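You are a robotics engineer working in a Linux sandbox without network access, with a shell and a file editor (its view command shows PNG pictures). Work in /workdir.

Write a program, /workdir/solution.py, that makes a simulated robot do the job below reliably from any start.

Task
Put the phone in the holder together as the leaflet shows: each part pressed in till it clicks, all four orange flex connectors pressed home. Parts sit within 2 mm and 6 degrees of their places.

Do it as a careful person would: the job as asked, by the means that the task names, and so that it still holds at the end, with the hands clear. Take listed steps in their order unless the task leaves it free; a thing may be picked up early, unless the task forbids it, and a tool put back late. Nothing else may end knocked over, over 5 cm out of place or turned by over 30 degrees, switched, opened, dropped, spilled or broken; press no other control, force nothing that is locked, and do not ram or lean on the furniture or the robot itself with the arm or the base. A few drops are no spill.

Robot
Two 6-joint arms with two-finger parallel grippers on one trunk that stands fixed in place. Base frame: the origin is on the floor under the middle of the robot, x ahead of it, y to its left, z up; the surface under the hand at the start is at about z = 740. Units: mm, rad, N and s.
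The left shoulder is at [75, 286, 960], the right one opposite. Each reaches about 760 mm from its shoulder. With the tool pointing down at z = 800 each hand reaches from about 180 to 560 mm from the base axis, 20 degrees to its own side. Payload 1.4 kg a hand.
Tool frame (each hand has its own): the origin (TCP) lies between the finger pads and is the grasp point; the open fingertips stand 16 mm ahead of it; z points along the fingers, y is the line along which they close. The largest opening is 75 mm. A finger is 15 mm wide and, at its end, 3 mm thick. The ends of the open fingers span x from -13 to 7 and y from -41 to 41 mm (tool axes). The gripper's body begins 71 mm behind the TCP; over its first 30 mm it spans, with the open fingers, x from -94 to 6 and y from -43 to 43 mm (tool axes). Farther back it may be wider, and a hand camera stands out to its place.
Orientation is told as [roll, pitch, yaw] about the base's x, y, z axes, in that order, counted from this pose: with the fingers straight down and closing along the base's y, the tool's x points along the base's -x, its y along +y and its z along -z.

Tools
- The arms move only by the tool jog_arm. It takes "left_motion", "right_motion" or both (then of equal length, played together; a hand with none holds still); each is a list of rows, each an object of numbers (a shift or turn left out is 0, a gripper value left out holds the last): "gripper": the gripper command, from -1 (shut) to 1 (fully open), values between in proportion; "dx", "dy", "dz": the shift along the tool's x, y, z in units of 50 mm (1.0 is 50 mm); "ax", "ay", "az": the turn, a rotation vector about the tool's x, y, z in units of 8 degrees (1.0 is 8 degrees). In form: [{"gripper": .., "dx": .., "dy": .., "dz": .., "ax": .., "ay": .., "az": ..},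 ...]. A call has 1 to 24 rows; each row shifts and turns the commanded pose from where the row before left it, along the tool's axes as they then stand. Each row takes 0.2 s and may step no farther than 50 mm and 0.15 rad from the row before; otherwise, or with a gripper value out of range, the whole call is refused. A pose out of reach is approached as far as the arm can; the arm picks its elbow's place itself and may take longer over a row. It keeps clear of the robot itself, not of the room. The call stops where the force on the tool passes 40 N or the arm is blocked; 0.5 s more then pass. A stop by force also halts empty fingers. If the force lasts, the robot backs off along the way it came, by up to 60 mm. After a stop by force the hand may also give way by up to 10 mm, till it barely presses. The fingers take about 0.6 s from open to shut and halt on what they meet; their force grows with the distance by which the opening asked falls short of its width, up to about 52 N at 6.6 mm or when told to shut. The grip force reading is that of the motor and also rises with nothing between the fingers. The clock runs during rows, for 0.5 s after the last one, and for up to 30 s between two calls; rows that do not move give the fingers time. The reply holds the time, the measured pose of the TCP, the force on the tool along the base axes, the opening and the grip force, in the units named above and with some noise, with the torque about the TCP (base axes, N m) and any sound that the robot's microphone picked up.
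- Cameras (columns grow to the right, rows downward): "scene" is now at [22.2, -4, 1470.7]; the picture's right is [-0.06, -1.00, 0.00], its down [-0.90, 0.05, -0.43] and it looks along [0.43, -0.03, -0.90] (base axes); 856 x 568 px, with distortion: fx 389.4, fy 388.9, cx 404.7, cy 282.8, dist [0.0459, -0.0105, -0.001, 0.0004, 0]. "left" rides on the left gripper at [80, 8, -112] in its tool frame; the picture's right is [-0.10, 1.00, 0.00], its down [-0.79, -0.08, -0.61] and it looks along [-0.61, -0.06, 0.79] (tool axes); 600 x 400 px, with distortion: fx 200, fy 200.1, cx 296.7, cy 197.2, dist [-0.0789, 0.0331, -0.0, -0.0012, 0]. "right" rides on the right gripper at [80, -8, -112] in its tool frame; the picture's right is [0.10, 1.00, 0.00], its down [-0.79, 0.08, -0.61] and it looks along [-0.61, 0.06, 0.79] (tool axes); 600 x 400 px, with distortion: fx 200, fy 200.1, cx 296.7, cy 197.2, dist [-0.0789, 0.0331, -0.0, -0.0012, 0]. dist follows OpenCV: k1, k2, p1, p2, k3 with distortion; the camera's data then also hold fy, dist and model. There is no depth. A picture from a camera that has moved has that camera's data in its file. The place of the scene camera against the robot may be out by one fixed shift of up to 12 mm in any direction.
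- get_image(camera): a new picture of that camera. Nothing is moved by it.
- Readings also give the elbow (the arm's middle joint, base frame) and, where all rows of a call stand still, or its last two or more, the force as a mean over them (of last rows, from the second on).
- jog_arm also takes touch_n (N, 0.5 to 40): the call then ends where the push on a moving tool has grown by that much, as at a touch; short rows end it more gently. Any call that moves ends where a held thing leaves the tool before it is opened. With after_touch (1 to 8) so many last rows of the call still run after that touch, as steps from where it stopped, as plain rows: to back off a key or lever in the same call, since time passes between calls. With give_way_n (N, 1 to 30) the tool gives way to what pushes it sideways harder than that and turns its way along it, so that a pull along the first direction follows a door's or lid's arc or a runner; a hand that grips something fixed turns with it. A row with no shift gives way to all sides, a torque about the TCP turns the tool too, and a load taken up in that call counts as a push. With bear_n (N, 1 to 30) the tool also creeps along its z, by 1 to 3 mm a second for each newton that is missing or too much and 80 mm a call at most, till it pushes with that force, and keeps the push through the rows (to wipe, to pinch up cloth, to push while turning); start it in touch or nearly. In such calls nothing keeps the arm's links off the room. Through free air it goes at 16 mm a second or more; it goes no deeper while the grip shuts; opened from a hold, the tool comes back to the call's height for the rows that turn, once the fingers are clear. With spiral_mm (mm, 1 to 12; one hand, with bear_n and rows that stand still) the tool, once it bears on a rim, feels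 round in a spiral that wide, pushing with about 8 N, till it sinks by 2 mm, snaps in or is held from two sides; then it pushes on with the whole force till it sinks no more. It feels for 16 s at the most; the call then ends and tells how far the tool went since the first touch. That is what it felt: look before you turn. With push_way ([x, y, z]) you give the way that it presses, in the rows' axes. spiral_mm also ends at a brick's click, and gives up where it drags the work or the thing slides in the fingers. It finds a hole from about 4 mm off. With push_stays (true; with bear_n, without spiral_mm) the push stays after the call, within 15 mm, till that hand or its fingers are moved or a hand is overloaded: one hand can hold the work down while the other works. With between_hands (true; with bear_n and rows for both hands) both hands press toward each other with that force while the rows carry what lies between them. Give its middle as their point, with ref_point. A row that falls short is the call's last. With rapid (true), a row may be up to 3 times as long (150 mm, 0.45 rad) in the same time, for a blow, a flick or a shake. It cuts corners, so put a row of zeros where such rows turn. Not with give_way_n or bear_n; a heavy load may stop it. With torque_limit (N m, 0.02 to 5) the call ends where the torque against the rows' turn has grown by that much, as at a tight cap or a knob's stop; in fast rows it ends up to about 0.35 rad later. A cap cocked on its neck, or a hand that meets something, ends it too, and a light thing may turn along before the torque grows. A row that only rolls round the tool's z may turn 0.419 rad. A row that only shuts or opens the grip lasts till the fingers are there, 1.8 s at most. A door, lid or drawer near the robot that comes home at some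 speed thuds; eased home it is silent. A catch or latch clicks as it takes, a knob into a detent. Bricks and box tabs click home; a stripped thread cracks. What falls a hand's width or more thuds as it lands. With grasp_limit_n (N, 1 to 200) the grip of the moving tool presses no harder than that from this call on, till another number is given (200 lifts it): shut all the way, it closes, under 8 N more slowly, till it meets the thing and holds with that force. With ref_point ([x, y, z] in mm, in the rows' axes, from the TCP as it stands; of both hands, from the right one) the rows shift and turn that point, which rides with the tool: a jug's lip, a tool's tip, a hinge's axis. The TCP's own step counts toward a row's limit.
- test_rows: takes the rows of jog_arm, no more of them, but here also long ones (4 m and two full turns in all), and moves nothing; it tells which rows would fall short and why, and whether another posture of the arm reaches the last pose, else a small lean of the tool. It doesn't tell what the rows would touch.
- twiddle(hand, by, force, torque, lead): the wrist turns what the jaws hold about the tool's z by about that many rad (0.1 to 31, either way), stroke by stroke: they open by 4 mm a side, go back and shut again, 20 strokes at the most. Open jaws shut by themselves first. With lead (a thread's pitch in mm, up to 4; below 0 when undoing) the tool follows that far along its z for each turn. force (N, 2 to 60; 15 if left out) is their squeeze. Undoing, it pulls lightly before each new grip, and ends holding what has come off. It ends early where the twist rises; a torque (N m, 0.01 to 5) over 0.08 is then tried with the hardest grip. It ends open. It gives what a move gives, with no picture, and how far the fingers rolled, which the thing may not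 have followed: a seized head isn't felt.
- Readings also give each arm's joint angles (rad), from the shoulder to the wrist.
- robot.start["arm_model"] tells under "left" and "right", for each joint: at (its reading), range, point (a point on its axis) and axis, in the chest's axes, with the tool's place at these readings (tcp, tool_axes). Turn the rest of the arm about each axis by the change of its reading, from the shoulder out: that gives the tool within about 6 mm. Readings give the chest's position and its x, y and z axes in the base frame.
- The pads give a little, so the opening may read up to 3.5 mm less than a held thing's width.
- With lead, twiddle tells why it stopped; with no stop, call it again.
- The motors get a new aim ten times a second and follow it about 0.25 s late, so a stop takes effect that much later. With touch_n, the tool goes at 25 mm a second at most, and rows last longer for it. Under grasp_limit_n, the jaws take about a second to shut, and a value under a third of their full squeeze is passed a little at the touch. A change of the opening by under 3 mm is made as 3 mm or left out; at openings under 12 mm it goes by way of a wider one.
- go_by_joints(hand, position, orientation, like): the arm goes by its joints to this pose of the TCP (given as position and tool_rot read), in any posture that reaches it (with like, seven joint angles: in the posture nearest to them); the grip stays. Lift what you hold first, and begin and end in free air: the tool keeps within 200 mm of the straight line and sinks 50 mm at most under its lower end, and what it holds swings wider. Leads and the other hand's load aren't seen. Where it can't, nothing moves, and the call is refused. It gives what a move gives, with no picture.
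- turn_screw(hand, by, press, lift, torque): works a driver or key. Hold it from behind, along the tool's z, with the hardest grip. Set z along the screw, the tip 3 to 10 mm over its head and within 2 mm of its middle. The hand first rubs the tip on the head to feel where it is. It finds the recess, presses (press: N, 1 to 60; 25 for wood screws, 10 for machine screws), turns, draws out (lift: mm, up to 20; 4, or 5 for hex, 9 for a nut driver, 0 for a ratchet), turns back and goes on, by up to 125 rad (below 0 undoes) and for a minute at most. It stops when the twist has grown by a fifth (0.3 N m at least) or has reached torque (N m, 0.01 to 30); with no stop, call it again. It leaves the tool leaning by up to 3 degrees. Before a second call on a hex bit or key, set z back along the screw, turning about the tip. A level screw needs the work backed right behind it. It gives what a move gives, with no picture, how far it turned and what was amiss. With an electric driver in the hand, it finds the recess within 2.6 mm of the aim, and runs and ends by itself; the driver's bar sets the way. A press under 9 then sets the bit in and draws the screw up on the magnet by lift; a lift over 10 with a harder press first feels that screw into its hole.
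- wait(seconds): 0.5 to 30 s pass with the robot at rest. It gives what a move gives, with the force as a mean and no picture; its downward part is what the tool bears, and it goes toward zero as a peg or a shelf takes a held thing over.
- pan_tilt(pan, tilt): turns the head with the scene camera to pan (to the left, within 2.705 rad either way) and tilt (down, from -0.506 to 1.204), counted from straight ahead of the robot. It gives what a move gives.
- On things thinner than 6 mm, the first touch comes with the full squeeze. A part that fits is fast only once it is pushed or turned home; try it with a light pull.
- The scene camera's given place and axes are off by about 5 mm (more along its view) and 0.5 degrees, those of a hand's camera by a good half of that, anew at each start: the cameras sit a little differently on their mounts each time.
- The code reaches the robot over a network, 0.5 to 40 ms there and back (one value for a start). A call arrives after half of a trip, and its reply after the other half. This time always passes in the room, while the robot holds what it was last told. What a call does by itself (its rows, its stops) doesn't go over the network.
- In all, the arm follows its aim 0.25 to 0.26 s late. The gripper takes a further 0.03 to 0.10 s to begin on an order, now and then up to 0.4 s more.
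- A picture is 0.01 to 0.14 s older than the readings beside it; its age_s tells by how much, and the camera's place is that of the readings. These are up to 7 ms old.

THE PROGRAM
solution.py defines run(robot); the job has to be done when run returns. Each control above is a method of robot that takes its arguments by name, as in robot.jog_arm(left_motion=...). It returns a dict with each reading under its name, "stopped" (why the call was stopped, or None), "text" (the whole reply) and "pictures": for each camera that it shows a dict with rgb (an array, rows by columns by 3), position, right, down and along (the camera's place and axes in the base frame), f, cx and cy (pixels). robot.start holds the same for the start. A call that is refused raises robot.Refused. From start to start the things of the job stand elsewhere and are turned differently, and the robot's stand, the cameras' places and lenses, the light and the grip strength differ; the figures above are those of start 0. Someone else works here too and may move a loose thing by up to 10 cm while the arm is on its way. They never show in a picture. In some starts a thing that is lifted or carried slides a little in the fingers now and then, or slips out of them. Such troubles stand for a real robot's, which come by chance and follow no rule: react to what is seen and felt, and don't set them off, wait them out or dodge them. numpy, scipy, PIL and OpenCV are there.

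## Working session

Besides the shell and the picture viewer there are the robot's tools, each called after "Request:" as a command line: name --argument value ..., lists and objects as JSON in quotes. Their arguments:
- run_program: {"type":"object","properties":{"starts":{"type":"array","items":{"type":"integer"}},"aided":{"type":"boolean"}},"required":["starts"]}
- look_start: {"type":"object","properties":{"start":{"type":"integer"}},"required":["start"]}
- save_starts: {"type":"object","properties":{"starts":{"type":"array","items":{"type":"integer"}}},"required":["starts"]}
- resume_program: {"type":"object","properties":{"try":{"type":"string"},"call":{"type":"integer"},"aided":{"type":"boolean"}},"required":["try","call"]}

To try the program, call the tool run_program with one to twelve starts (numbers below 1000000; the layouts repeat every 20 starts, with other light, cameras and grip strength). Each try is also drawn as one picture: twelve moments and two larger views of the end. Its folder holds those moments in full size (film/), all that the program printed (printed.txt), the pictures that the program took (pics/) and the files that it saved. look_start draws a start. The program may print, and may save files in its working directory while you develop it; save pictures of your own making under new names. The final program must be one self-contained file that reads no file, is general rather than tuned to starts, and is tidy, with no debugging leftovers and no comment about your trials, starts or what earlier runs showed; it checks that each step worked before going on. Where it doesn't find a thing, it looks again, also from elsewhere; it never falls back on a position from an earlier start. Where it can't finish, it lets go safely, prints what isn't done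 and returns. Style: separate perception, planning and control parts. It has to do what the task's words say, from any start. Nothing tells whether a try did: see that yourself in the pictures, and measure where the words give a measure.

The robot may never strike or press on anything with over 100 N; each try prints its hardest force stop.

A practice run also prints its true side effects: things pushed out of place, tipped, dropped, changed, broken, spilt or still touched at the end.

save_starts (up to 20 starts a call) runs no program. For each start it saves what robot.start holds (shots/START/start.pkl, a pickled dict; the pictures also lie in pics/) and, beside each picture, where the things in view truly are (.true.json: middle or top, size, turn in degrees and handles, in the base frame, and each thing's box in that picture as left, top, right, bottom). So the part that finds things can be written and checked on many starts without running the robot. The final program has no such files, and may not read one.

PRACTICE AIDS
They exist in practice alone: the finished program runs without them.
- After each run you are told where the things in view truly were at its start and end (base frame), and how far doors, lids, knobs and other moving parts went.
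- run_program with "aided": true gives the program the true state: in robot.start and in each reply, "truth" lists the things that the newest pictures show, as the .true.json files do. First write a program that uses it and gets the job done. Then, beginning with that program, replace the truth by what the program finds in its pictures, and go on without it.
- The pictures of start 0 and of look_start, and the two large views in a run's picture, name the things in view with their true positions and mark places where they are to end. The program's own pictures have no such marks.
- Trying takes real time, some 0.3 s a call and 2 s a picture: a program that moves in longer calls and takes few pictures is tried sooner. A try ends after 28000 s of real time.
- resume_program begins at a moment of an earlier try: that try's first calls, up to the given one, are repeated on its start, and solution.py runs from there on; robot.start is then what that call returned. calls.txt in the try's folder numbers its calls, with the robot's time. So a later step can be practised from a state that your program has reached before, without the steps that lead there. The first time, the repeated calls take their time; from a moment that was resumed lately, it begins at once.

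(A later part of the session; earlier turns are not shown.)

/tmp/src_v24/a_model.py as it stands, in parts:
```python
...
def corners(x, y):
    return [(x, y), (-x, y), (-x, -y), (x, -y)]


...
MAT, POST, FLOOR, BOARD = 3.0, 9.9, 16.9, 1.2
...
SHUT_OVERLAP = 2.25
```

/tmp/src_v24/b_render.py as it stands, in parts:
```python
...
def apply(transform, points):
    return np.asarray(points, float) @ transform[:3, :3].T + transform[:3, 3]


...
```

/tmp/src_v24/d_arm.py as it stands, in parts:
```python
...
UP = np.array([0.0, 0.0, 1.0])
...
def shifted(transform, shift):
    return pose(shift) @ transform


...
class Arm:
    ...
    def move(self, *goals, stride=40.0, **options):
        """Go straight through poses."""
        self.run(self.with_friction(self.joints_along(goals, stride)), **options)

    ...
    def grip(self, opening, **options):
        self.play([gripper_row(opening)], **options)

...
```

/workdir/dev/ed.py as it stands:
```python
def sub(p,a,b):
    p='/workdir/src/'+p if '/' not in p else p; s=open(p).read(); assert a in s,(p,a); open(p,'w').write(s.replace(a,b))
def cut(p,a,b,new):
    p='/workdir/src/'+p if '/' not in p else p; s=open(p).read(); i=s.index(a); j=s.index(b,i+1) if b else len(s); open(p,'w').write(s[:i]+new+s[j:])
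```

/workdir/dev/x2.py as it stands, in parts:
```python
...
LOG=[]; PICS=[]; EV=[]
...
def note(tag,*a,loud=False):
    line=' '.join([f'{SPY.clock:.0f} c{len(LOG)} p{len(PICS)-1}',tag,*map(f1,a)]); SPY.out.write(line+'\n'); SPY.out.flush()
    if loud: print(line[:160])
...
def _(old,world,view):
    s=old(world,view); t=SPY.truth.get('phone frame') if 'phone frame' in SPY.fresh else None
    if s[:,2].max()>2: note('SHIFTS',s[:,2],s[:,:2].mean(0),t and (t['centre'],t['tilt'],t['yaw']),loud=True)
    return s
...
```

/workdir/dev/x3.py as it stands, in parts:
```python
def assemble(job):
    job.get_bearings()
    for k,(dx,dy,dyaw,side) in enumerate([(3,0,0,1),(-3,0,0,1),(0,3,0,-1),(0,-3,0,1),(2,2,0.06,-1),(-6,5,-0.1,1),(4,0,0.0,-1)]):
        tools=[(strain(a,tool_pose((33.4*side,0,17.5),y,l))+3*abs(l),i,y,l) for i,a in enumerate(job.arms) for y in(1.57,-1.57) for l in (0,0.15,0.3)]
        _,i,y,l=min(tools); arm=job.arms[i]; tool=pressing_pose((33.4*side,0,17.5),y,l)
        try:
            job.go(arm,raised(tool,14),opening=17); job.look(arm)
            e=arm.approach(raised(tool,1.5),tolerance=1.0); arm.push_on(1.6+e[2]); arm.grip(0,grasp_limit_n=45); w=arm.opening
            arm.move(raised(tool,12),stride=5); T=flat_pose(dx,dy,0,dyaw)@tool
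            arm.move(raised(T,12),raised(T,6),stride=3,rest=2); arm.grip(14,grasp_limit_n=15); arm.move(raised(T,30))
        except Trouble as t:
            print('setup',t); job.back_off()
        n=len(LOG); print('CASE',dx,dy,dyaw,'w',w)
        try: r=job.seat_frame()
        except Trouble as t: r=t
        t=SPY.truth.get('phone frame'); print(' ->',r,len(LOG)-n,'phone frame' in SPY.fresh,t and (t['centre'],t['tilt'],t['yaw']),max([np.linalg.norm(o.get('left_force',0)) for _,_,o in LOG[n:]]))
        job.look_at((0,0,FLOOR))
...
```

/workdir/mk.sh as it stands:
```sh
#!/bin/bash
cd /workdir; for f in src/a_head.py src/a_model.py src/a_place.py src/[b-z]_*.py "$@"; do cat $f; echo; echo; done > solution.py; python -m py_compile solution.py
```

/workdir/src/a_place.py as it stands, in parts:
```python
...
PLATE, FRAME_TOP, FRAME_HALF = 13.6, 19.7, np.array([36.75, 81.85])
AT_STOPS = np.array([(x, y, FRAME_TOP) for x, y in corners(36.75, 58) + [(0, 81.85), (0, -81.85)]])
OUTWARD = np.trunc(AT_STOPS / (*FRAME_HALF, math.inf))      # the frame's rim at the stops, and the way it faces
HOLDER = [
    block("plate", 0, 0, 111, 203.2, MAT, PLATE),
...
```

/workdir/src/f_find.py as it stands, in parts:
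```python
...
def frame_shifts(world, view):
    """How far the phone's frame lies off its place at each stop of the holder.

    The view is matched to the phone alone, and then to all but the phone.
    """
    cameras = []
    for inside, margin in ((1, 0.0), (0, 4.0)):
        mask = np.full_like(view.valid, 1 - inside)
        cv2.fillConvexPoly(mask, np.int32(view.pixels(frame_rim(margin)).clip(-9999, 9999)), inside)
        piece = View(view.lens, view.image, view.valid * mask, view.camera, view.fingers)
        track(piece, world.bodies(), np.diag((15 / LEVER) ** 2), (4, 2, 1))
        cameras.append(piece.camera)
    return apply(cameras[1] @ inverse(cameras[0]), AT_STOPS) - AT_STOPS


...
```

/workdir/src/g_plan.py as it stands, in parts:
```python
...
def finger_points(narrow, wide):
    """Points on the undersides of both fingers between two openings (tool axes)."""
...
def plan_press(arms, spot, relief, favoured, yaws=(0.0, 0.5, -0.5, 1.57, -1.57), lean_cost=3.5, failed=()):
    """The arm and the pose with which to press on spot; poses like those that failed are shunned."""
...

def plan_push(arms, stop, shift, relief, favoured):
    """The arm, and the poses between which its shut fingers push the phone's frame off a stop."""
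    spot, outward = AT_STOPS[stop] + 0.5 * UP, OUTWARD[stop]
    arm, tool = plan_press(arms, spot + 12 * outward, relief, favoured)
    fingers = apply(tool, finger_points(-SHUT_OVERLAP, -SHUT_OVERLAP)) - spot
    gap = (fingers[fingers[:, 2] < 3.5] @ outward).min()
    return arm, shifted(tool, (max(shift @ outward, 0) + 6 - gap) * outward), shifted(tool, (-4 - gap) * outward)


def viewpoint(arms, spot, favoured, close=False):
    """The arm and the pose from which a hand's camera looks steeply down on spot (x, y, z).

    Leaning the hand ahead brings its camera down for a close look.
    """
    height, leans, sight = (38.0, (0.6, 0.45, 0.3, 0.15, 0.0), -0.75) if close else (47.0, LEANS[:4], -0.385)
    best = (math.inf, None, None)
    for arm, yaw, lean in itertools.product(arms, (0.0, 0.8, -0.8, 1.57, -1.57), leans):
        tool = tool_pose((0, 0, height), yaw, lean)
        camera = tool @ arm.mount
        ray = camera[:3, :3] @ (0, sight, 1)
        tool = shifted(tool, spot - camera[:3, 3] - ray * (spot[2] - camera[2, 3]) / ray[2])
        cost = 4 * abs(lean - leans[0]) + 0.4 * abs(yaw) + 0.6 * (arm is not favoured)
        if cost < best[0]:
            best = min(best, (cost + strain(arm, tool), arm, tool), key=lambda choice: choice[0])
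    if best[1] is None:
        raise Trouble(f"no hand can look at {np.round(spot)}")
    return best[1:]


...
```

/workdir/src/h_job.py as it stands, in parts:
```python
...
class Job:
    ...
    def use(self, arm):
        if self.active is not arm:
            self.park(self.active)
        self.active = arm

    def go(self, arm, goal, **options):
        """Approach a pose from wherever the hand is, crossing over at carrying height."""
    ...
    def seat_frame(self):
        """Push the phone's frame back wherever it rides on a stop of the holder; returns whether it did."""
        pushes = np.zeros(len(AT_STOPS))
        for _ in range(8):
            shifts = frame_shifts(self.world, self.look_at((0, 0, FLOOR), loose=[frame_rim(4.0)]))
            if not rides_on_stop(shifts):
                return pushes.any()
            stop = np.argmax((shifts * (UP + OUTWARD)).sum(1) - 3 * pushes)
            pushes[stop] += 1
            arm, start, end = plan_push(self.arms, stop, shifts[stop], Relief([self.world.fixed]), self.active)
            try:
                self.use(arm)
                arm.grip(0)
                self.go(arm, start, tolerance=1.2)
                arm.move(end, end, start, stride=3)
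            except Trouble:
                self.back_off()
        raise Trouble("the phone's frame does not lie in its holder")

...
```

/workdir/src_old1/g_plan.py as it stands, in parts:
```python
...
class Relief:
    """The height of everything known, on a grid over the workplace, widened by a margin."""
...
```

View /tmp/a.png

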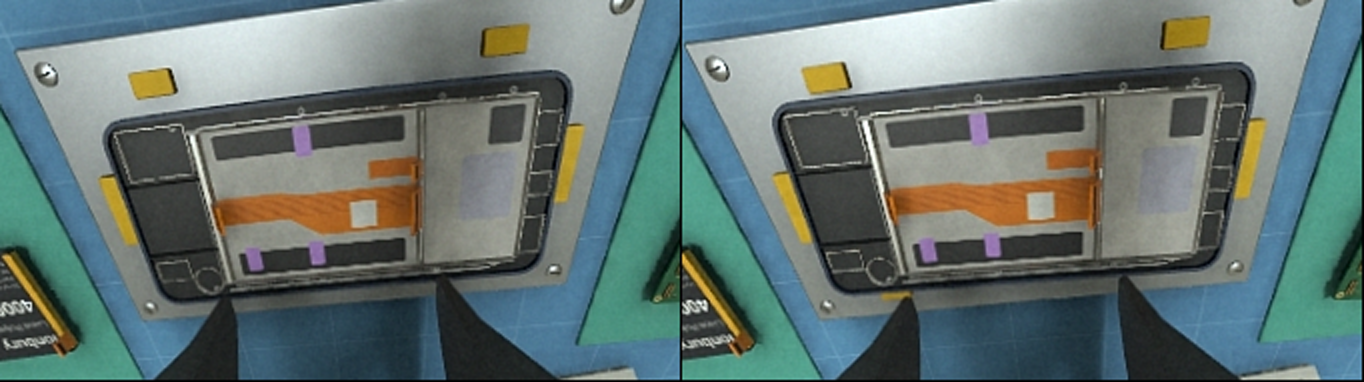

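```bash
cd /workdir && python - <<'E'
import sys; sys.path.insert(0,'dev')
from ed import *
cut('a_place.py','AT_STOPS =','HOLDER = [','''BY_STOPS = np.array([(x, y, FLOOR + 0.6) for x, y in corners(36.75, 42) + corners(22, 81.85)])
OUTWARD = np.trunc(BY_STOPS / (*FRAME_HALF, math.inf))      # the frame's wall beside the stops; the way it faces
''')
for f in ('f_find.py','g_plan.py','h_job.py'): sub(f,'AT_STOPS','BY_STOPS')
sub('f_find.py','at each stop of','by each stop of')
cut('g_plan.py','def plan_push','def viewpoint','''def plan_push(arms, stop, shift, relief, favoured):
    """The arm, and the poses between which its shut fingers push the phone's frame off a stop."""
    spot, outward = BY_STOPS[stop], OUTWARD[stop]
    arm, tool = plan_press(arms, spot + 14 * outward, relief, favoured)
    fingers = apply(tool, finger_points(-SHUT_OVERLAP, -SHUT_OVERLAP)) - spot
    gap = (fingers[fingers[:, 2] < 6] @ outward).min()
    return arm, shifted(tool, (max(shift @ outward, 0) + 5 - gap) * outward), shifted(tool, (-9 - gap) * outward)


''')
sub('h_job.py','''                arm.move(end, end, start, stride=3)
''','''                arm.move(end, stride=4)
                arm.move(start, stride=8)
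''')
sub('dev/x3.py',"max([np.linalg.norm(o.get('left_force',0)) for _,_,o in LOG[n:]]))","max([max(np.linalg.norm(o.get('left_force',0)),np.linalg.norm(o.get('right_force',0))) for _,_,o in LOG[n:]]))")
sub('dev/x3.py',",(-6,5,-0.1,1),(4,0,0.0,-1)]",",(-6,5,-0.1,1)]")
sub('dev/x2.py',"if s[:,2].max()>2: note('SHIFTS',s[:,2],","if s[:,2].max()>2: note('SHIFTS',s[:,2].round(),")
E
./mk.sh dev/x2.py dev/x3.py
```

```text
(no output)
```

Request:
run_program --starts '[358,346]' --aided true

```text
start 358: the program ran to its end; ended at 592 s after 257 calls; force stops 0; side effects: none; picture: runs/038_start358/film.png
truly, at the start (base frame, mm): light sensor middle [361.0, 225.0, 752.0], turned -85.0 degrees; logic board middle [521.0, 120.0, 751.0], turned -94.0 degrees; copper shield middle [419.0, 129.0, 744.0], turned -75.0 degrees; tin shield middle [370.0, 196.0, 744.0], turned -107.0 degrees; main camera middle [392.0, 229.0, 745.0], turned -83.0 degrees; port board middle [372.0, -211.0, 752.0], turned -84.0 degrees; brass shield middle [386.0, -286.0, 744.0], turned -78.0 degrees; vibration motor middle [364.0, -337.0, 752.0], turned -90.0 degrees; loudspeaker middle [457.0, -225.0, 745.0], turned -97.0 degrees; pouch battery middle [518.0, -233.0, 752.0], turned -87.0 degrees; camera cover middle [532.0, 224.0, 750.0], turned -89.0 degrees; speaker cover middle [523.0, -337.0, 750.0], turned -96.0 degrees; phone frame middle [476.0, -50.0, 757.0], turned -90.0 degrees; round cell middle [358.0, -580.0, 752.0], turned -90.0 degrees; round cell middle [407.0, -580.0, 752.0], turned 90.0 degrees; round cell middle [457.0, -580.0, 752.0], turned -90.0 degrees
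truly, at the end (base frame, mm): selfie camera middle [361.0, 105.0, 752.0], turned -82.0 degrees; earpiece middle [404.0, 203.0, 745.0], turned -83.0 degrees; light sensor middle [361.0, 225.0, 752.0], turned -85.0 degrees; logic board middle [521.0, 120.0, 751.0], turned -94.0 degrees; copper shield middle [419.0, 129.0, 744.0], turned -75.0 degrees; tin shield middle [370.0, 196.0, 744.0], turned -107.0 degrees; main camera middle [392.0, 229.0, 745.0], turned -83.0 degrees; wide-angle camera middle [464.0, 175.0, 752.0], turned -95.0 degrees; port board middle [372.0, -211.0, 752.0], turned -84.0 degrees; brass shield middle [386.0, -286.0, 744.0], turned -78.0 degrees; loudspeaker middle [457.0, -225.0, 745.0], turned -97.0 degrees; earphone jack middle [456.0, -318.0, 745.0], turned -87.0 degrees; pouch battery middle [518.0, -233.0, 752.0], turned -87.0 degrees; camera cover middle [532.0, 224.0, 750.0], turned -89.0 degrees; speaker cover middle [523.0, -337.0, 750.0], turned -96.0 degrees; round cell middle [358.0, -580.0, 752.0], turned -90.0 degrees
truly, parts that move: fingerprint connector turns from 0 (shut) to 125 (open) degrees: 120 at the start, 120 to 120 on the way, 120 at the end; display connector turns from 0 (shut) to 125 (open) degrees: 120 at the start, 120 to 120 on the way, 120 at the end; port connector turns from 0 (shut) to 125 (open) degrees: 120 at the start, 120 to 120 on the way, 120 at the end; pouch battery connector turns from 0 (shut) to 125 (open) degrees: 95 at the start, 95 to 95 on the way, 95 at the end
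is now the measured one
128 c70 p14 TROUBLE the right arm stopped: stopped in row 4 (right hand): the held thing left the tool; the commanded pose is now the measured one
CASE -3 0 0 w 6.5
142 c75 p15 SHIFTS [1 1 2 2 1 1 2 2] [-0.2 -0.6] None
 -> False 4 False ([476.0, -50.0, 757.0], 0, -90.0) 11.58835622510803
161 c84 p17 FRAME [473.0, -51.0, 766.0] 2
162 c85 p17 FRAME [476.0, -47.0, 764.0] 1
164 c86 p17 FRAME [475.0, -47.0, 760.0] 2
CASE 0 3 0 w 6.5
179 c92 p18 SHIFTS [4 5 3 2 6 6 1 1] [-0.7 3.4] None
204 c102 p19 SHIFTS [4 5 3 2 6 6 2 1] [-0.7 3.4] None
242 c118 p20 SHIFTS [1 2 2 1 2 2 2 1] [-0.9 -0.2] None
 -> True 30 False ([476.0, -51.0, 758.0], 1, -90.0) 13.640014662748717
258 c124 p22 FRAME [475.0, -50.0, 758.0] 1
261 c126 p22 FRAME [476.0, -50.0, 757.0] 0
264 c128 p22 FRAME [473.0, -55.0, 761.0] 1
265 c129 p22 FRAME [473.0, -55.0, 761.0] 4
CASE 0 -3 0 w 6.5
280 c135 p23 SHIFTS [2 6 7 3 2 4 7 5] [-3.3 -5.2] None
302 c143 p24 SHIFTS [1 6 5 1 2 5 4 1] [-2.7 0.8] None
 -> True 19 False ([476.0, -51.0, 758.0], 1, -90.0) 12.752254702600634
326 c152 p26 FRAME [476.0, -50.0, 757.0] 0
343 c159 p27 FRAME [476.0, -50.0, 761.0] 6
344 c160 p27 FRAME [476.0, -50.0, 757.0] 0
345 c161 p27 >> stopped in row 2 (right hand): the held thing left the tool; the commanded pose is now the measured one
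setup the right arm stopped: stopped in row 2 (right hand): the held thing left the tool; the commanded pose is now the measured one
345 c161 p27 TROUBLE the right arm stopped: stopped in row 2 (right hand): the held thing left the tool; the commanded pose is now the measured one
CASE 2 2 0.06 w 1.0
 -> False 4 False ([476.0, -50.0, 757.0], 0, -90.0) 2.5199206336708304
383 c178 p30 FRAME [470.0, -45.0, 761.0] 4
CASE -6 5 -0.1 w 6.5
398 c184 p31 SHIFTS [3 8 6 1 5 8 4 1] [-5.7 5.7] None
418 c190 p32 SHIFTS [6 5 5 5 6 6 5 5] [-1.6 5.3] None
444 c200 p33 SHIFTS [5 6 5 5 6 6 5 5] [-1.7 5.2] None
474 c212 p34 SHIFTS [5 5 5 5 6 6 5 5] [-2.5 0.2] None
493 c218 p35 SHIFTS [5 6 5 5 6 6 5 4] [-1.5 0.1] None
520 c228 p36 SHIFTS [1 5 5 1 2 4 4 2] [-2.6 0.3] None
542 c236 p37 SHIFTS [2 4 5 3 2 3 5 4] [-2 -0.1] None
564 c245 p38 SHIFTS [1 5 5 1 2 4 4 2] [-2.2 0.8] None
 -> the phone's frame does not lie in its holder 70 False ([476.0, -50.0, 757.0], 0, -90.0) 14.030680667736686
592 c257 p39 FINAL unseen ['light', 'selfi', 'earpi', 'logic', 'tin s', 'coppe', 'wide-', 'main ', 'port ', 'brass', 'vibra', 'earph', 'louds', 'pouch', 'speak'
done 0 0 clock 592 calls 257 pics 40 real 932 cpu 34

start 346: the program ran to its end; ended at 254 s after 151 calls; force stops 0; side effects: none; picture: runs/038_start346/film.png
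truly, at the start (base frame, mm): earpiece middle [264.0, 396.0, 745.0], turned -96.0 degrees; light sensor middle [261.0, 425.0, 752.0], turned -85.0 degrees; logic board middle [421.0, 320.0, 751.0], turned -94.0 degrees; copper shield middle [312.0, 304.0, 751.0], turned -83.0 degrees; tin shield middle [331.0, 423.0, 744.0], turned -83.0 degrees; main camera middle [355.0, 318.0, 745.0], turned -89.0 degrees; wide-angle camera middle [364.0, 375.0, 752.0], turned -95.0 degrees; port board middle [264.0, -13.0, 752.0], turned -85.0 degrees; brass shield middle [306.0, -59.0, 744.0], turned -95.0 degrees; vibration motor middle [264.0, -137.0, 752.0], turned -90.0 degrees; loudspeaker middle [360.0, -50.0, 745.0], turned -104.0 degrees; earphone jack middle [346.0, -134.0, 745.0], turned -82.0 degrees; pouch battery middle [418.0, -33.0, 752.0], turned -87.0 degrees; camera cover middle [434.0, 425.0, 750.0], turned -90.0 degrees; speaker cover middle [418.0, -137.0, 750.0], turned -94.0 degrees; display connector middle [381.0, 178.0, 765.0], turned to 120.0 degrees (shut 0.0, open 125.0)
truly, at the end (base frame, mm): earpiece middle [264.0, 396.0, 745.0], turned -96.0 degrees; logic board middle [421.0, 320.0, 751.0], turned -94.0 degrees; copper shield middle [312.0, 304.0, 751.0], turned -83.0 degrees; main camera middle [355.0, 318.0, 745.0], turned -89.0 degrees; wide-angle camera middle [364.0, 375.0, 752.0], turned -95.0 degrees; port board middle [264.0, -13.0, 752.0], turned -85.0 degrees; brass shield middle [306.0, -59.0, 744.0], turned -95.0 degrees; vibration motor middle [264.0, -137.0, 752.0], turned -90.0 degrees; loudspeaker middle [360.0, -50.0, 745.0], turned -104.0 degrees; earphone jack middle [346.0, -134.0, 745.0], turned -82.0 degrees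; pouch battery middle [418.0, -33.0, 752.0], turned -87.0 degrees; camera cover middle [434.0, 425.0, 750.0], turned -90.0 degrees; speaker cover middle [418.0, -137.0, 750.0], turned -94.0 degrees; round cell middle [258.0, -380.0, 752.0], turned -90.0 degrees; round cell middle [307.0, -380.0, 752.0], turned 90.0 degrees; round cell middle [357.0, -380.0, 752.0], turned -90.0 degrees
truly, parts that move: display connector turns from 0 (shut) to 125 (open) degrees: 120 at the start, 120 to 120 on the way, 120 at the end; fingerprint connector turns from 0 (shut) to 125 (open) degrees: 120 at the start, 120 to 120 on the way, 120 at the end; port connector turns from 0 (shut) to 125 (open) degrees: 120 at the start, 120 to 120 on the way, 120 at the end
ld thing left the tool; the commanded pose is now the measured one
62 c43 p10 TROUBLE the left arm stopped: stopped in row 4 (left hand): the held thing left the tool; the commanded pose is now the measured one
CASE 3 0 0 w 0.8
 -> False 4 False None 4.62709412050371
89 c58 p13 >> stopped in row 4 (left hand): the held thing left the tool; the commanded pose is now the measured one
setup the left arm stopped: stopped in row 4 (left hand): the held thing left the tool; the commanded pose is now the measured one
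89 c58 p13 TROUBLE the left arm stopped: stopped in row 4 (left hand): the held thing left the tool; the commanded pose is now the measured one
CASE -3 0 0 w 6.8
 -> False 4 False None 7.3810568348983745
CASE 0 3 0 w 0.0
 -> False 4 False None 3.2140317359976396
143 c90 p19 FRAME [377.0, 147.0, 762.0] 1
145 c91 p19 FRAME [377.0, 147.0, 761.0] 4
CASE 0 -3 0 w 6.8
156 c97 p20 SHIFTS [5 1 4 8 3 1 6 8] [0.9 -2.3] None
176 c106 p21 SHIFTS [5 0 1 6 4 1 2 5] [1.6 0.7] ([378.0, 150.0, 759.0], 4, -88.0)
 -> True 19 False ([378.0, 150.0, 759.0], 4, -88.0) 9.135644476444998
209 c123 p24 >> stopped in row 4 (left hand): the held thing left the tool; the commanded pose is now the measured one
setup the left arm stopped: stopped in row 4 (left hand): the held thing left the tool; the commanded pose is now the measured one
209 c123 p24 TROUBLE the left arm stopped: stopped in row 4 (left hand): the held thing left the tool; the commanded pose is now the measured one
CASE 2 2 0.06 w 6.8
216 c125 p24 FRAME [376.0, 150.0, 758.0] 1
219 c128 p25 SHIFTS [2 0 1 2 1 0 1 2] [0.2 0.5] None
 -> False 4 False ([378.0, 150.0, 759.0], 4, -88.0) 3.9344631145812006
233 c136 p27 FRAME [376.0, 150.0, 757.0] 0
234 c137 p27 FRAME [376.0, 149.0, 761.0] 6
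235 c138 p27 FRAME [376.0, 150.0, 757.0] 0
236 c139 p27 >> stopped in row 1 (left hand): the held thing left the tool; the commanded pose is now the measured one
setup the left arm stopped: stopped in row 1 (left hand): the held thing left the tool; the commanded pose is now the measured one
236 c139 p27 TROUBLE the left arm stopped: stopped in row 1 (left hand): the held thing left the tool; the commanded pose is now the measured one
CASE -6 5 -0.1 w 0.8
 -> False 4 False ([378.0, 150.0, 759.0], 4, -88.0) 2.7748873851023212
254 c151 p29 FINAL unseen ['light', 'selfi', 'earpi', 'logic', 'tin s', 'coppe', 'wide-', 'main ', 'port ', 'brass', 'vibra', 'earph', 'louds', 'pouch', 'speak'
done 0 0 clock 254 calls 151 pics 30 real 463 cpu 14
```

```bash
cd /workdir && python - <<'E'
import sys; sys.path.insert(0,'dev')
from ed import *
sub('g_plan.py','''    arm, tool = plan_press(arms, spot + 14 * outward, relief, favoured)
''','''    yaws = (1.57, -1.57) if outward[0] < 0 else (0.0,)      # the fingers' far edge slopes too much to push with
    arm, tool = plan_press(arms, spot + 14 * outward, relief, favoured, yaws)
''')
sub('h_job.py','''        for _ in range(8):
            shifts =''','''        for _ in range(12):
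            shifts =''')
sub('h_job.py','- 3 * pushes)','- 1.5 * pushes)')
E
cat > dev/x4.py <<'E'
# after a whole job: forced pushes on the finished phone
_assemble=Job.assemble
def assemble(job):
    _assemble(job); job.sounds.clear()
    for stop in (0,1,4,6):
        arm,start,end=plan_push(job.arms,stop,np.zeros(3),Relief([job.world.fixed]),job.active)
        job.use(arm); arm.grip(0); job.go(arm,start,tolerance=1.2); arm.move(end,stride=4); f=arm.force; arm.move(start,stride=8)
        print('PUSH',stop,f,job.sounds)
Job.assemble=assemble
E
sed -i 's/\[(3,0,0,1),(-3,0,0,1),(0,3,0,-1),(0,-3,0,1),(2,2,0.06,-1),(-6,5,-0.1,1)\]/[(-3,0,0,1),(-3,0,0,-1),(-6,5,-0.1,1),(4,0,0,-1)]/; s/grasp_limit_n=45/grasp_limit_n=25/' dev/x3.py; ./mk.sh dev/x2.py dev/x3.py
```

```text
(no output)
```

Request:
run_program --starts '[361]' --aided true

```text
start 361: the program ran to its end; ended at 493 s after 216 calls; force stops 0; side effects: none; picture: runs/039_start361/film.png
truly, at the start (base frame, mm): logic board middle [571.0, 270.0, 751.0], turned -94.0 degrees; copper shield middle [449.0, 283.0, 744.0], turned -90.0 degrees; tin shield middle [488.0, 344.0, 744.0], turned -77.0 degrees; main camera middle [510.0, 294.0, 745.0], turned -62.0 degrees; port board middle [414.0, -88.0, 745.0], turned -80.0 degrees; brass shield middle [489.0, -65.0, 744.0], turned -125.0 degrees; vibration motor middle [414.0, -187.0, 752.0], turned -90.0 degrees; loudspeaker middle [487.0, -104.0, 745.0], turned -77.0 degrees; earphone jack middle [415.0, -141.0, 745.0], turned -104.0 degrees; pouch battery middle [568.0, -83.0, 752.0], turned -87.0 degrees; camera cover middle [572.0, 379.0, 750.0], turned -89.0 degrees; speaker cover middle [568.0, -187.0, 750.0],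 turned -94.0 degrees; round cell middle [408.0, -430.0, 752.0], turned -90.0 degrees; round cell middle [408.0, -530.0, 752.0], turned 90.0 degrees; round cell middle [457.0, -430.0, 752.0], turned 90.0 degrees; round cell middle [457.0, -530.0, 752.0], turned -90.0 degrees
truly, at the end (base frame, mm): logic board middle [571.0, 270.0, 751.0], turned -94.0 degrees; copper shield middle [449.0, 283.0, 744.0], turned -90.0 degrees; tin shield middle [488.0, 344.0, 744.0], turned -77.0 degrees; main camera middle [510.0, 294.0, 745.0], turned -62.0 degrees; port board middle [414.0, -88.0, 745.0], turned -80.0 degrees; brass shield middle [489.0, -65.0, 744.0], turned -125.0 degrees; vibration motor middle [414.0, -187.0, 752.0], turned -90.0 degrees; loudspeaker middle [487.0, -104.0, 745.0], turned -77.0 degrees; earphone jack middle [415.0, -141.0, 745.0], turned -104.0 degrees; pouch battery middle [568.0, -83.0, 752.0], turned -87.0 degrees; camera cover middle [572.0, 379.0, 750.0], turned -89.0 degrees; speaker cover middle [568.0, -187.0, 750.0], turned -94.0 degrees; round cell middle [408.0, -430.0, 752.0], turned -90.0 degrees; round cell middle [457.0, -430.0, 752.0], turned 90.0 degrees; round cell middle [408.0, -530.0, 752.0], turned 90.0 degrees; round cell middle [507.0, -430.0, 752.0], turned -90.0 degrees
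truly, parts that move: display connector turns from 0 (shut) to 125 (open) degrees: 120 at the start, 120 to 120 on the way, 120 at the end; fingerprint connector turns from 0 (shut) to 125 (open) degrees: 120 at the start, 120 to 120 on the way, 120 at the end; port connector turns from 0 (shut) to 125 (open) degrees: 120 at the start, 120 to 120 on the way, 120 at the end
ng left the tool; the commanded pose is now the measured one
173 c91 p18 TROUBLE the left arm stopped: stopped in row 4 (left hand): the held thing left the tool; the commanded pose is now the measured one
CASE -6 5 -0.1 w 6.8
 -> False 2 True ([526.0, 100.0, 757.0], 0, -90.0) 4.9183330509431755
204 c106 p21 FRAME [522.0, 100.0, 764.0] 2
205 c107 p21 FRAME [528.0, 100.0, 764.0] 1
207 c108 p21 FRAME [528.0, 100.0, 759.0] 4
CASE 4 0 0 w 6.8
222 c114 p22 SHIFTS [5 0 1 5 4 1 2 5] [1.9 0.2] ([528.0, 100.0, 759.0], 4, -90.0)
235 c117 p22 FRAME [529.0, 100.0, 765.0] 5
237 c118 p22 TROUBLE the left hand has come down on something
237 c118 p22 FRAME [529.0, 100.0, 759.0] 4
247 c123 p23 SHIFTS [5 0 0 5 4 1 1 4] [2.3 -0.1] ([529.0, 100.0, 759.0], 4, -89.0)
262 c127 p23 TROUBLE the left hand has come down on something
270 c131 p24 SHIFTS [5 0 1 5 4 1 2 5] [2.4 -0.1] ([529.0, 100.0, 759.0], 4, -89.0)
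285 c135 p24 TROUBLE the left hand has come down on something
295 c140 p25 SHIFTS [5 0 1 5 4 1 2 4] [2.7 -0.1] ([529.0, 100.0, 759.0], 4, -90.0)
308 c143 p25 FRAME [529.0, 100.0, 760.0] 3
310 c144 p25 TROUBLE the left hand has come down on something
310 c144 p25 FRAME [529.0, 100.0, 759.0] 4
319 c148 p26 SHIFTS [5 0 1 5 4 1 2 5] [2.9 -0.1] ([529.0, 100.0, 759.0], 4, -90.0)
330 c150 p26 FRAME [530.0, 100.0, 763.0] 3
334 c152 p26 TROUBLE the left hand has come down on something
334 c152 p26 FRAME [529.0, 100.0, 759.0] 4
344 c157 p27 SHIFTS [5 0 0 5 4 1 1 4] [3.2 -0.2] ([529.0, 100.0, 759.0], 4, -90.0)
356 c160 p27 FRAME [530.0, 100.0, 763.0] 3
358 c161 p27 TROUBLE the left hand has come down on something
358 c161 p27 FRAME [530.0, 100.0, 759.0] 4
368 c165 p28 SHIFTS [5 0 1 5 4 1 1 4] [3.3 -0.2] ([530.0, 100.0, 759.0], 4, -90.0)
396 c176 p29 SHIFTS [5 0 1 5 4 1 2 5] [3.3 -0.2] ([530.0, 100.0, 759.0], 4, -90.0)
410 c180 p29 TROUBLE the left hand has come down on something
420 c185 p30 SHIFTS [5 0 1 5 4 1 2 4] [3.7 -0.2] ([530.0, 100.0, 759.0], 4, -90.0)
452 c197 p31 SHIFTS [5 1 0 5 4 2 1 4] [5.4 -0.4] ([532.0, 99.0, 759.0], 4, -91.0)
475 c205 p31 FRAME [526.0, 99.0, 761.0] 7
477 c206 p31 FRAME [526.0, 99.0, 758.0] 1
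485 c210 p32 SHIFTS [1 1 2 2 1 0 2 3] [-0.2 -0.8] ([526.0, 99.0, 758.0], 1, -90.0)
 -> True 100 True ([526.0, 99.0, 758.0], 1, -90.0) 21.516505292449327
493 c216 p33 FINAL unseen ['light', 'selfi', 'earpi', 'logic', 'tin s', 'coppe', 'wide-', 'main ', 'port ', 'brass', 'vibra', 'earph', 'louds', 'pouch', 'speak'
done 0 0 clock 493 calls 216 pics 34 real 650 cpu 27
```

```bash
cd /workdir && python - <<'E'
import sys; sys.path.insert(0,'dev')
from ed import *
cut('g_plan.py','    gap = (fingers[fingers','def viewpoint','''    start, end = (clearance - (fingers[fingers[:, 2] < height] @ outward).min()
                  for clearance, height in ((max(shift @ outward, 0) + 7, 12), (-9, 5)))
    return arm, shifted(tool, start * outward), shifted(tool, end * outward)


''')
E
sed -i 's/\[(-3,0,0,1),(-3,0,0,-1),(-6,5,-0.1,1),(4,0,0,-1)\]/[(4,0,0,-1),(-4,0,0,-1),(4,0,0,-1)]/' dev/x3.py; head -c 1500 runs/039_start361/printed.txt | cut -c1-130;  ./mk.sh dev/x2.py dev/x3.py
```

```text
62 c43 p10 >> stopped in row 1 (left hand): the held thing left the tool; the commanded pose is now the measured one
setup the left arm stopped: stopped in row 1 (left hand): the held thing left the tool; the commanded pose is now the measured one
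62 c43 p10 TROUBLE the left arm stopped: stopped in row 1 (left hand): the held thing left the tool; the commanded pose is now the
CASE -3 0 0 w 0.0
 -> False 2 True ([526.0, 100.0, 757.0], 0, -90.0) 1.4730919862656235
86 c55 p13 FRAME [525.0, 101.0, 760.0] 5
88 c56 p13 FRAME [524.0, 101.0, 760.0] 4
CASE -3 0 0 w 0.9
104 c63 p14 SHIFTS [1 5 5 1 2 4 4 2] [-2.3 0.9] ([524.0, 101.0, 759.0], 4, -90.0)
114 c66 p14 FRAME [525.0, 100.0, 759.0] 3
116 c67 p14 FRAME [525.0, 100.0, 759.0] 4
120 c70 p15 SHIFTS [1 5 5 1 1 4 4 2] [-0.6 0.4] ([525.0, 100.0, 759.0], 4, -91.0)
139 c74 p15 FRAME [526.0, 100.0, 757.0] 0
 -> True 21 True ([526.0, 100.0, 757.0], 0, -90.0) 12.467958934805647
173 c91 p18 >> stopped in row 4 (left hand): the held thing left the tool; the commanded pose is now the measured one
setup the left arm stopped: stopped in row 4 (left hand): the held thing left the tool; the commanded pose is now the measured one
173 c91 p18 TROUBLE the left arm stopped: stopped in row 4 (left hand): the held thing left the tool; the commanded pose is now th
CASE -6 5 -0.1 w 6.8
 -> False 2 True ([526.0, 100.0, 757.0], 0, -90.0) 4.9183330509431755
204 c106 p21 FRAME [522.0, 100.0, 764.0] 2
205 c107 p21 FRAME [528.0, 100.0
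```

Request:
run_program --starts '[361]' --aided true

```text
start 361: the program ran to its end; ended at 331 s after 147 calls; force stops 0; side effects: none; picture: runs/040_start361/film.png
truly, at the start (base frame, mm): logic board middle [571.0, 270.0, 751.0], turned -94.0 degrees; copper shield middle [449.0, 283.0, 744.0], turned -90.0 degrees; tin shield middle [488.0, 344.0, 744.0], turned -77.0 degrees; main camera middle [510.0, 294.0, 745.0], turned -62.0 degrees; port board middle [414.0, -88.0, 745.0], turned -80.0 degrees; brass shield middle [489.0, -65.0, 744.0], turned -125.0 degrees; vibration motor middle [414.0, -187.0, 752.0], turned -90.0 degrees; loudspeaker middle [487.0, -104.0, 745.0], turned -77.0 degrees; earphone jack middle [415.0, -141.0, 745.0], turned -104.0 degrees; pouch battery middle [568.0, -83.0, 752.0], turned -87.0 degrees; camera cover middle [572.0, 379.0, 750.0], turned -89.0 degrees; speaker cover middle [568.0, -187.0, 750.0], turned -94.0 degrees; round cell middle [408.0, -430.0, 752.0], turned -90.0 degrees; round cell middle [408.0, -530.0, 752.0], turned 90.0 degrees; round cell middle [457.0, -430.0, 752.0], turned 90.0 degrees; round cell middle [457.0, -530.0, 752.0], turned -90.0 degrees
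truly, at the end (base frame, mm): logic board middle [571.0, 270.0, 751.0], turned -94.0 degrees; copper shield middle [449.0, 283.0, 744.0], turned -90.0 degrees; tin shield middle [488.0, 344.0, 744.0], turned -77.0 degrees; main camera middle [510.0, 294.0, 745.0], turned -62.0 degrees; port board middle [414.0, -88.0, 745.0], turned -80.0 degrees; brass shield middle [489.0, -65.0, 744.0], turned -125.0 degrees; vibration motor middle [414.0, -187.0, 752.0], turned -90.0 degrees; loudspeaker middle [487.0, -104.0, 745.0], turned -77.0 degrees; earphone jack middle [415.0, -141.0, 745.0], turned -104.0 degrees; pouch battery middle [568.0, -83.0, 752.0], turned -87.0 degrees; camera cover middle [572.0, 379.0, 750.0], turned -89.0 degrees; speaker cover middle [568.0, -187.0, 750.0], turned -94.0 degrees; round cell middle [408.0, -430.0, 752.0], turned -90.0 degrees; round cell middle [457.0, -430.0, 752.0], turned 90.0 degrees; round cell middle [408.0, -530.0, 752.0], turned 90.0 degrees; round cell middle [507.0, -430.0, 752.0], turned -90.0 degrees
truly, parts that move: display connector turns from 0 (shut) to 125 (open) degrees: 120 at the start, 120 to 120 on the way, 120 at the end; fingerprint connector turns from 0 (shut) to 125 (open) degrees: 120 at the start, 120 to 120 on the way, 120 at the end; port connector turns from 0 (shut) to 125 (open) degrees: 120 at the start, 120 to 120 on the way, 120 at the end
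59 c40 p10 FRAME [526.0, 101.0, 761.0] 5
60 c41 p10 FRAME [526.0, 101.0, 758.0] 1
62 c42 p10 >> stopped in row 3 (left hand): the held thing left the tool; the commanded pose is now the measured one
setup the left arm stopped: stopped in row 3 (left hand): the held thing left the tool; the commanded pose is now the measured one
62 c42 p10 TROUBLE the left arm stopped: stopped in row 3 (left hand): the held thing left the tool; the commanded pose is now the measured one
CASE 4 0 0 w 0.9
76 c47 p11 SHIFTS [2 2 1 1 2 2 1 1] [0 0.9] ([526.0, 101.0, 758.0], 1, -90.0)
 -> False 4 True ([526.0, 101.0, 758.0], 1, -90.0) 11.567627241573788
99 c58 p13 FRAME [517.0, 101.0, 761.0] 3
100 c59 p13 FRAME [517.0, 101.0, 761.0] 4
CASE -4 0 0 w 6.8
114 c64 p14 SHIFTS [4 7 5 2 5 8 3 1] [-9.3 1.3] ([517.0, 101.0, 761.0], 4, -90.0)
136 c73 p15 SHIFTS [1 5 5 1 1 4 4 2] [-6.5 0.4] ([520.0, 100.0, 759.0], 4, -92.0)
154 c77 p15 FRAME [525.0, 100.0, 759.0] 3
170 c83 p16 SHIFTS [1 5 5 1 2 4 4 2] [-1.1 0.2] ([525.0, 100.0, 759.0], 3, -89.0)
179 c85 p16 FRAME [526.0, 100.0, 759.0] 4
185 c89 p17 SHIFTS [1 5 5 1 1 4 4 2] [-0.5 0] ([526.0, 100.0, 759.0], 4, -89.0)
211 c99 p18 SHIFTS [1 5 5 1 1 4 4 2] [-0.9 0.4] ([525.0, 100.0, 759.0], 4, -90.0)
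244 c109 p19 SHIFTS [1 5 5 1 1 4 4 2] [-0.9 0.4] ([525.0, 100.0, 759.0], 4, -90.0)
270 c118 p20 SHIFTS [1 5 5 1 1 4 4 2] [-1.9 -0.5] ([524.0, 99.0, 759.0], 4, -89.0)
278 c120 p20 FRAME [526.0, 100.0, 757.0] 0
 -> True 64 True ([526.0, 100.0, 757.0], 0, -90.0) 15.685981002156034
308 c135 p23 >> stopped in row 4 (left hand): the held thing left the tool; the commanded pose is now the measured one
setup the left arm stopped: stopped in row 4 (left hand): the held thing left the tool; the commanded pose is now the measured one
308 c135 p23 TROUBLE the left arm stopped: stopped in row 4 (left hand): the held thing left the tool; the commanded pose is now the measured one
CASE 4 0 0 w 7.0
 -> False 4 True ([526.0, 100.0, 757.0], 0, -90.0) 3.4467375879228173
331 c147 p25 FINAL unseen ['light', 'selfi', 'earpi', 'logic', 'tin s', 'coppe', 'wide-', 'main ', 'port ', 'brass', 'vibra', 'earph', 'louds', 'pouch', 'speak'
done 0 0 clock 331 calls 147 pics 26 real 452 cpu 22
```

```bash
cd /workdir && python - <<'E'
import sys; sys.path.insert(0,'dev')
from ed import *
sub('a_place.py','corners(36.75, 42)','corners(36.75, 28)')
sub('h_job.py','(UP + OUTWARD)','(UP + 2 * OUTWARD)')
sub('dev/x4.py','for stop in (0,1,4,6):','for stop in (0,1,4,6) if SPY.origin in ((376,0),(526,100)) else ():')
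sub('dev/x2.py',"if s[:,2].max()>2: note(","if s[:,2].max()>2.4: note(")
E
./mk.sh dev/x2.py dev/x4.py
```

```text
(no output)
```

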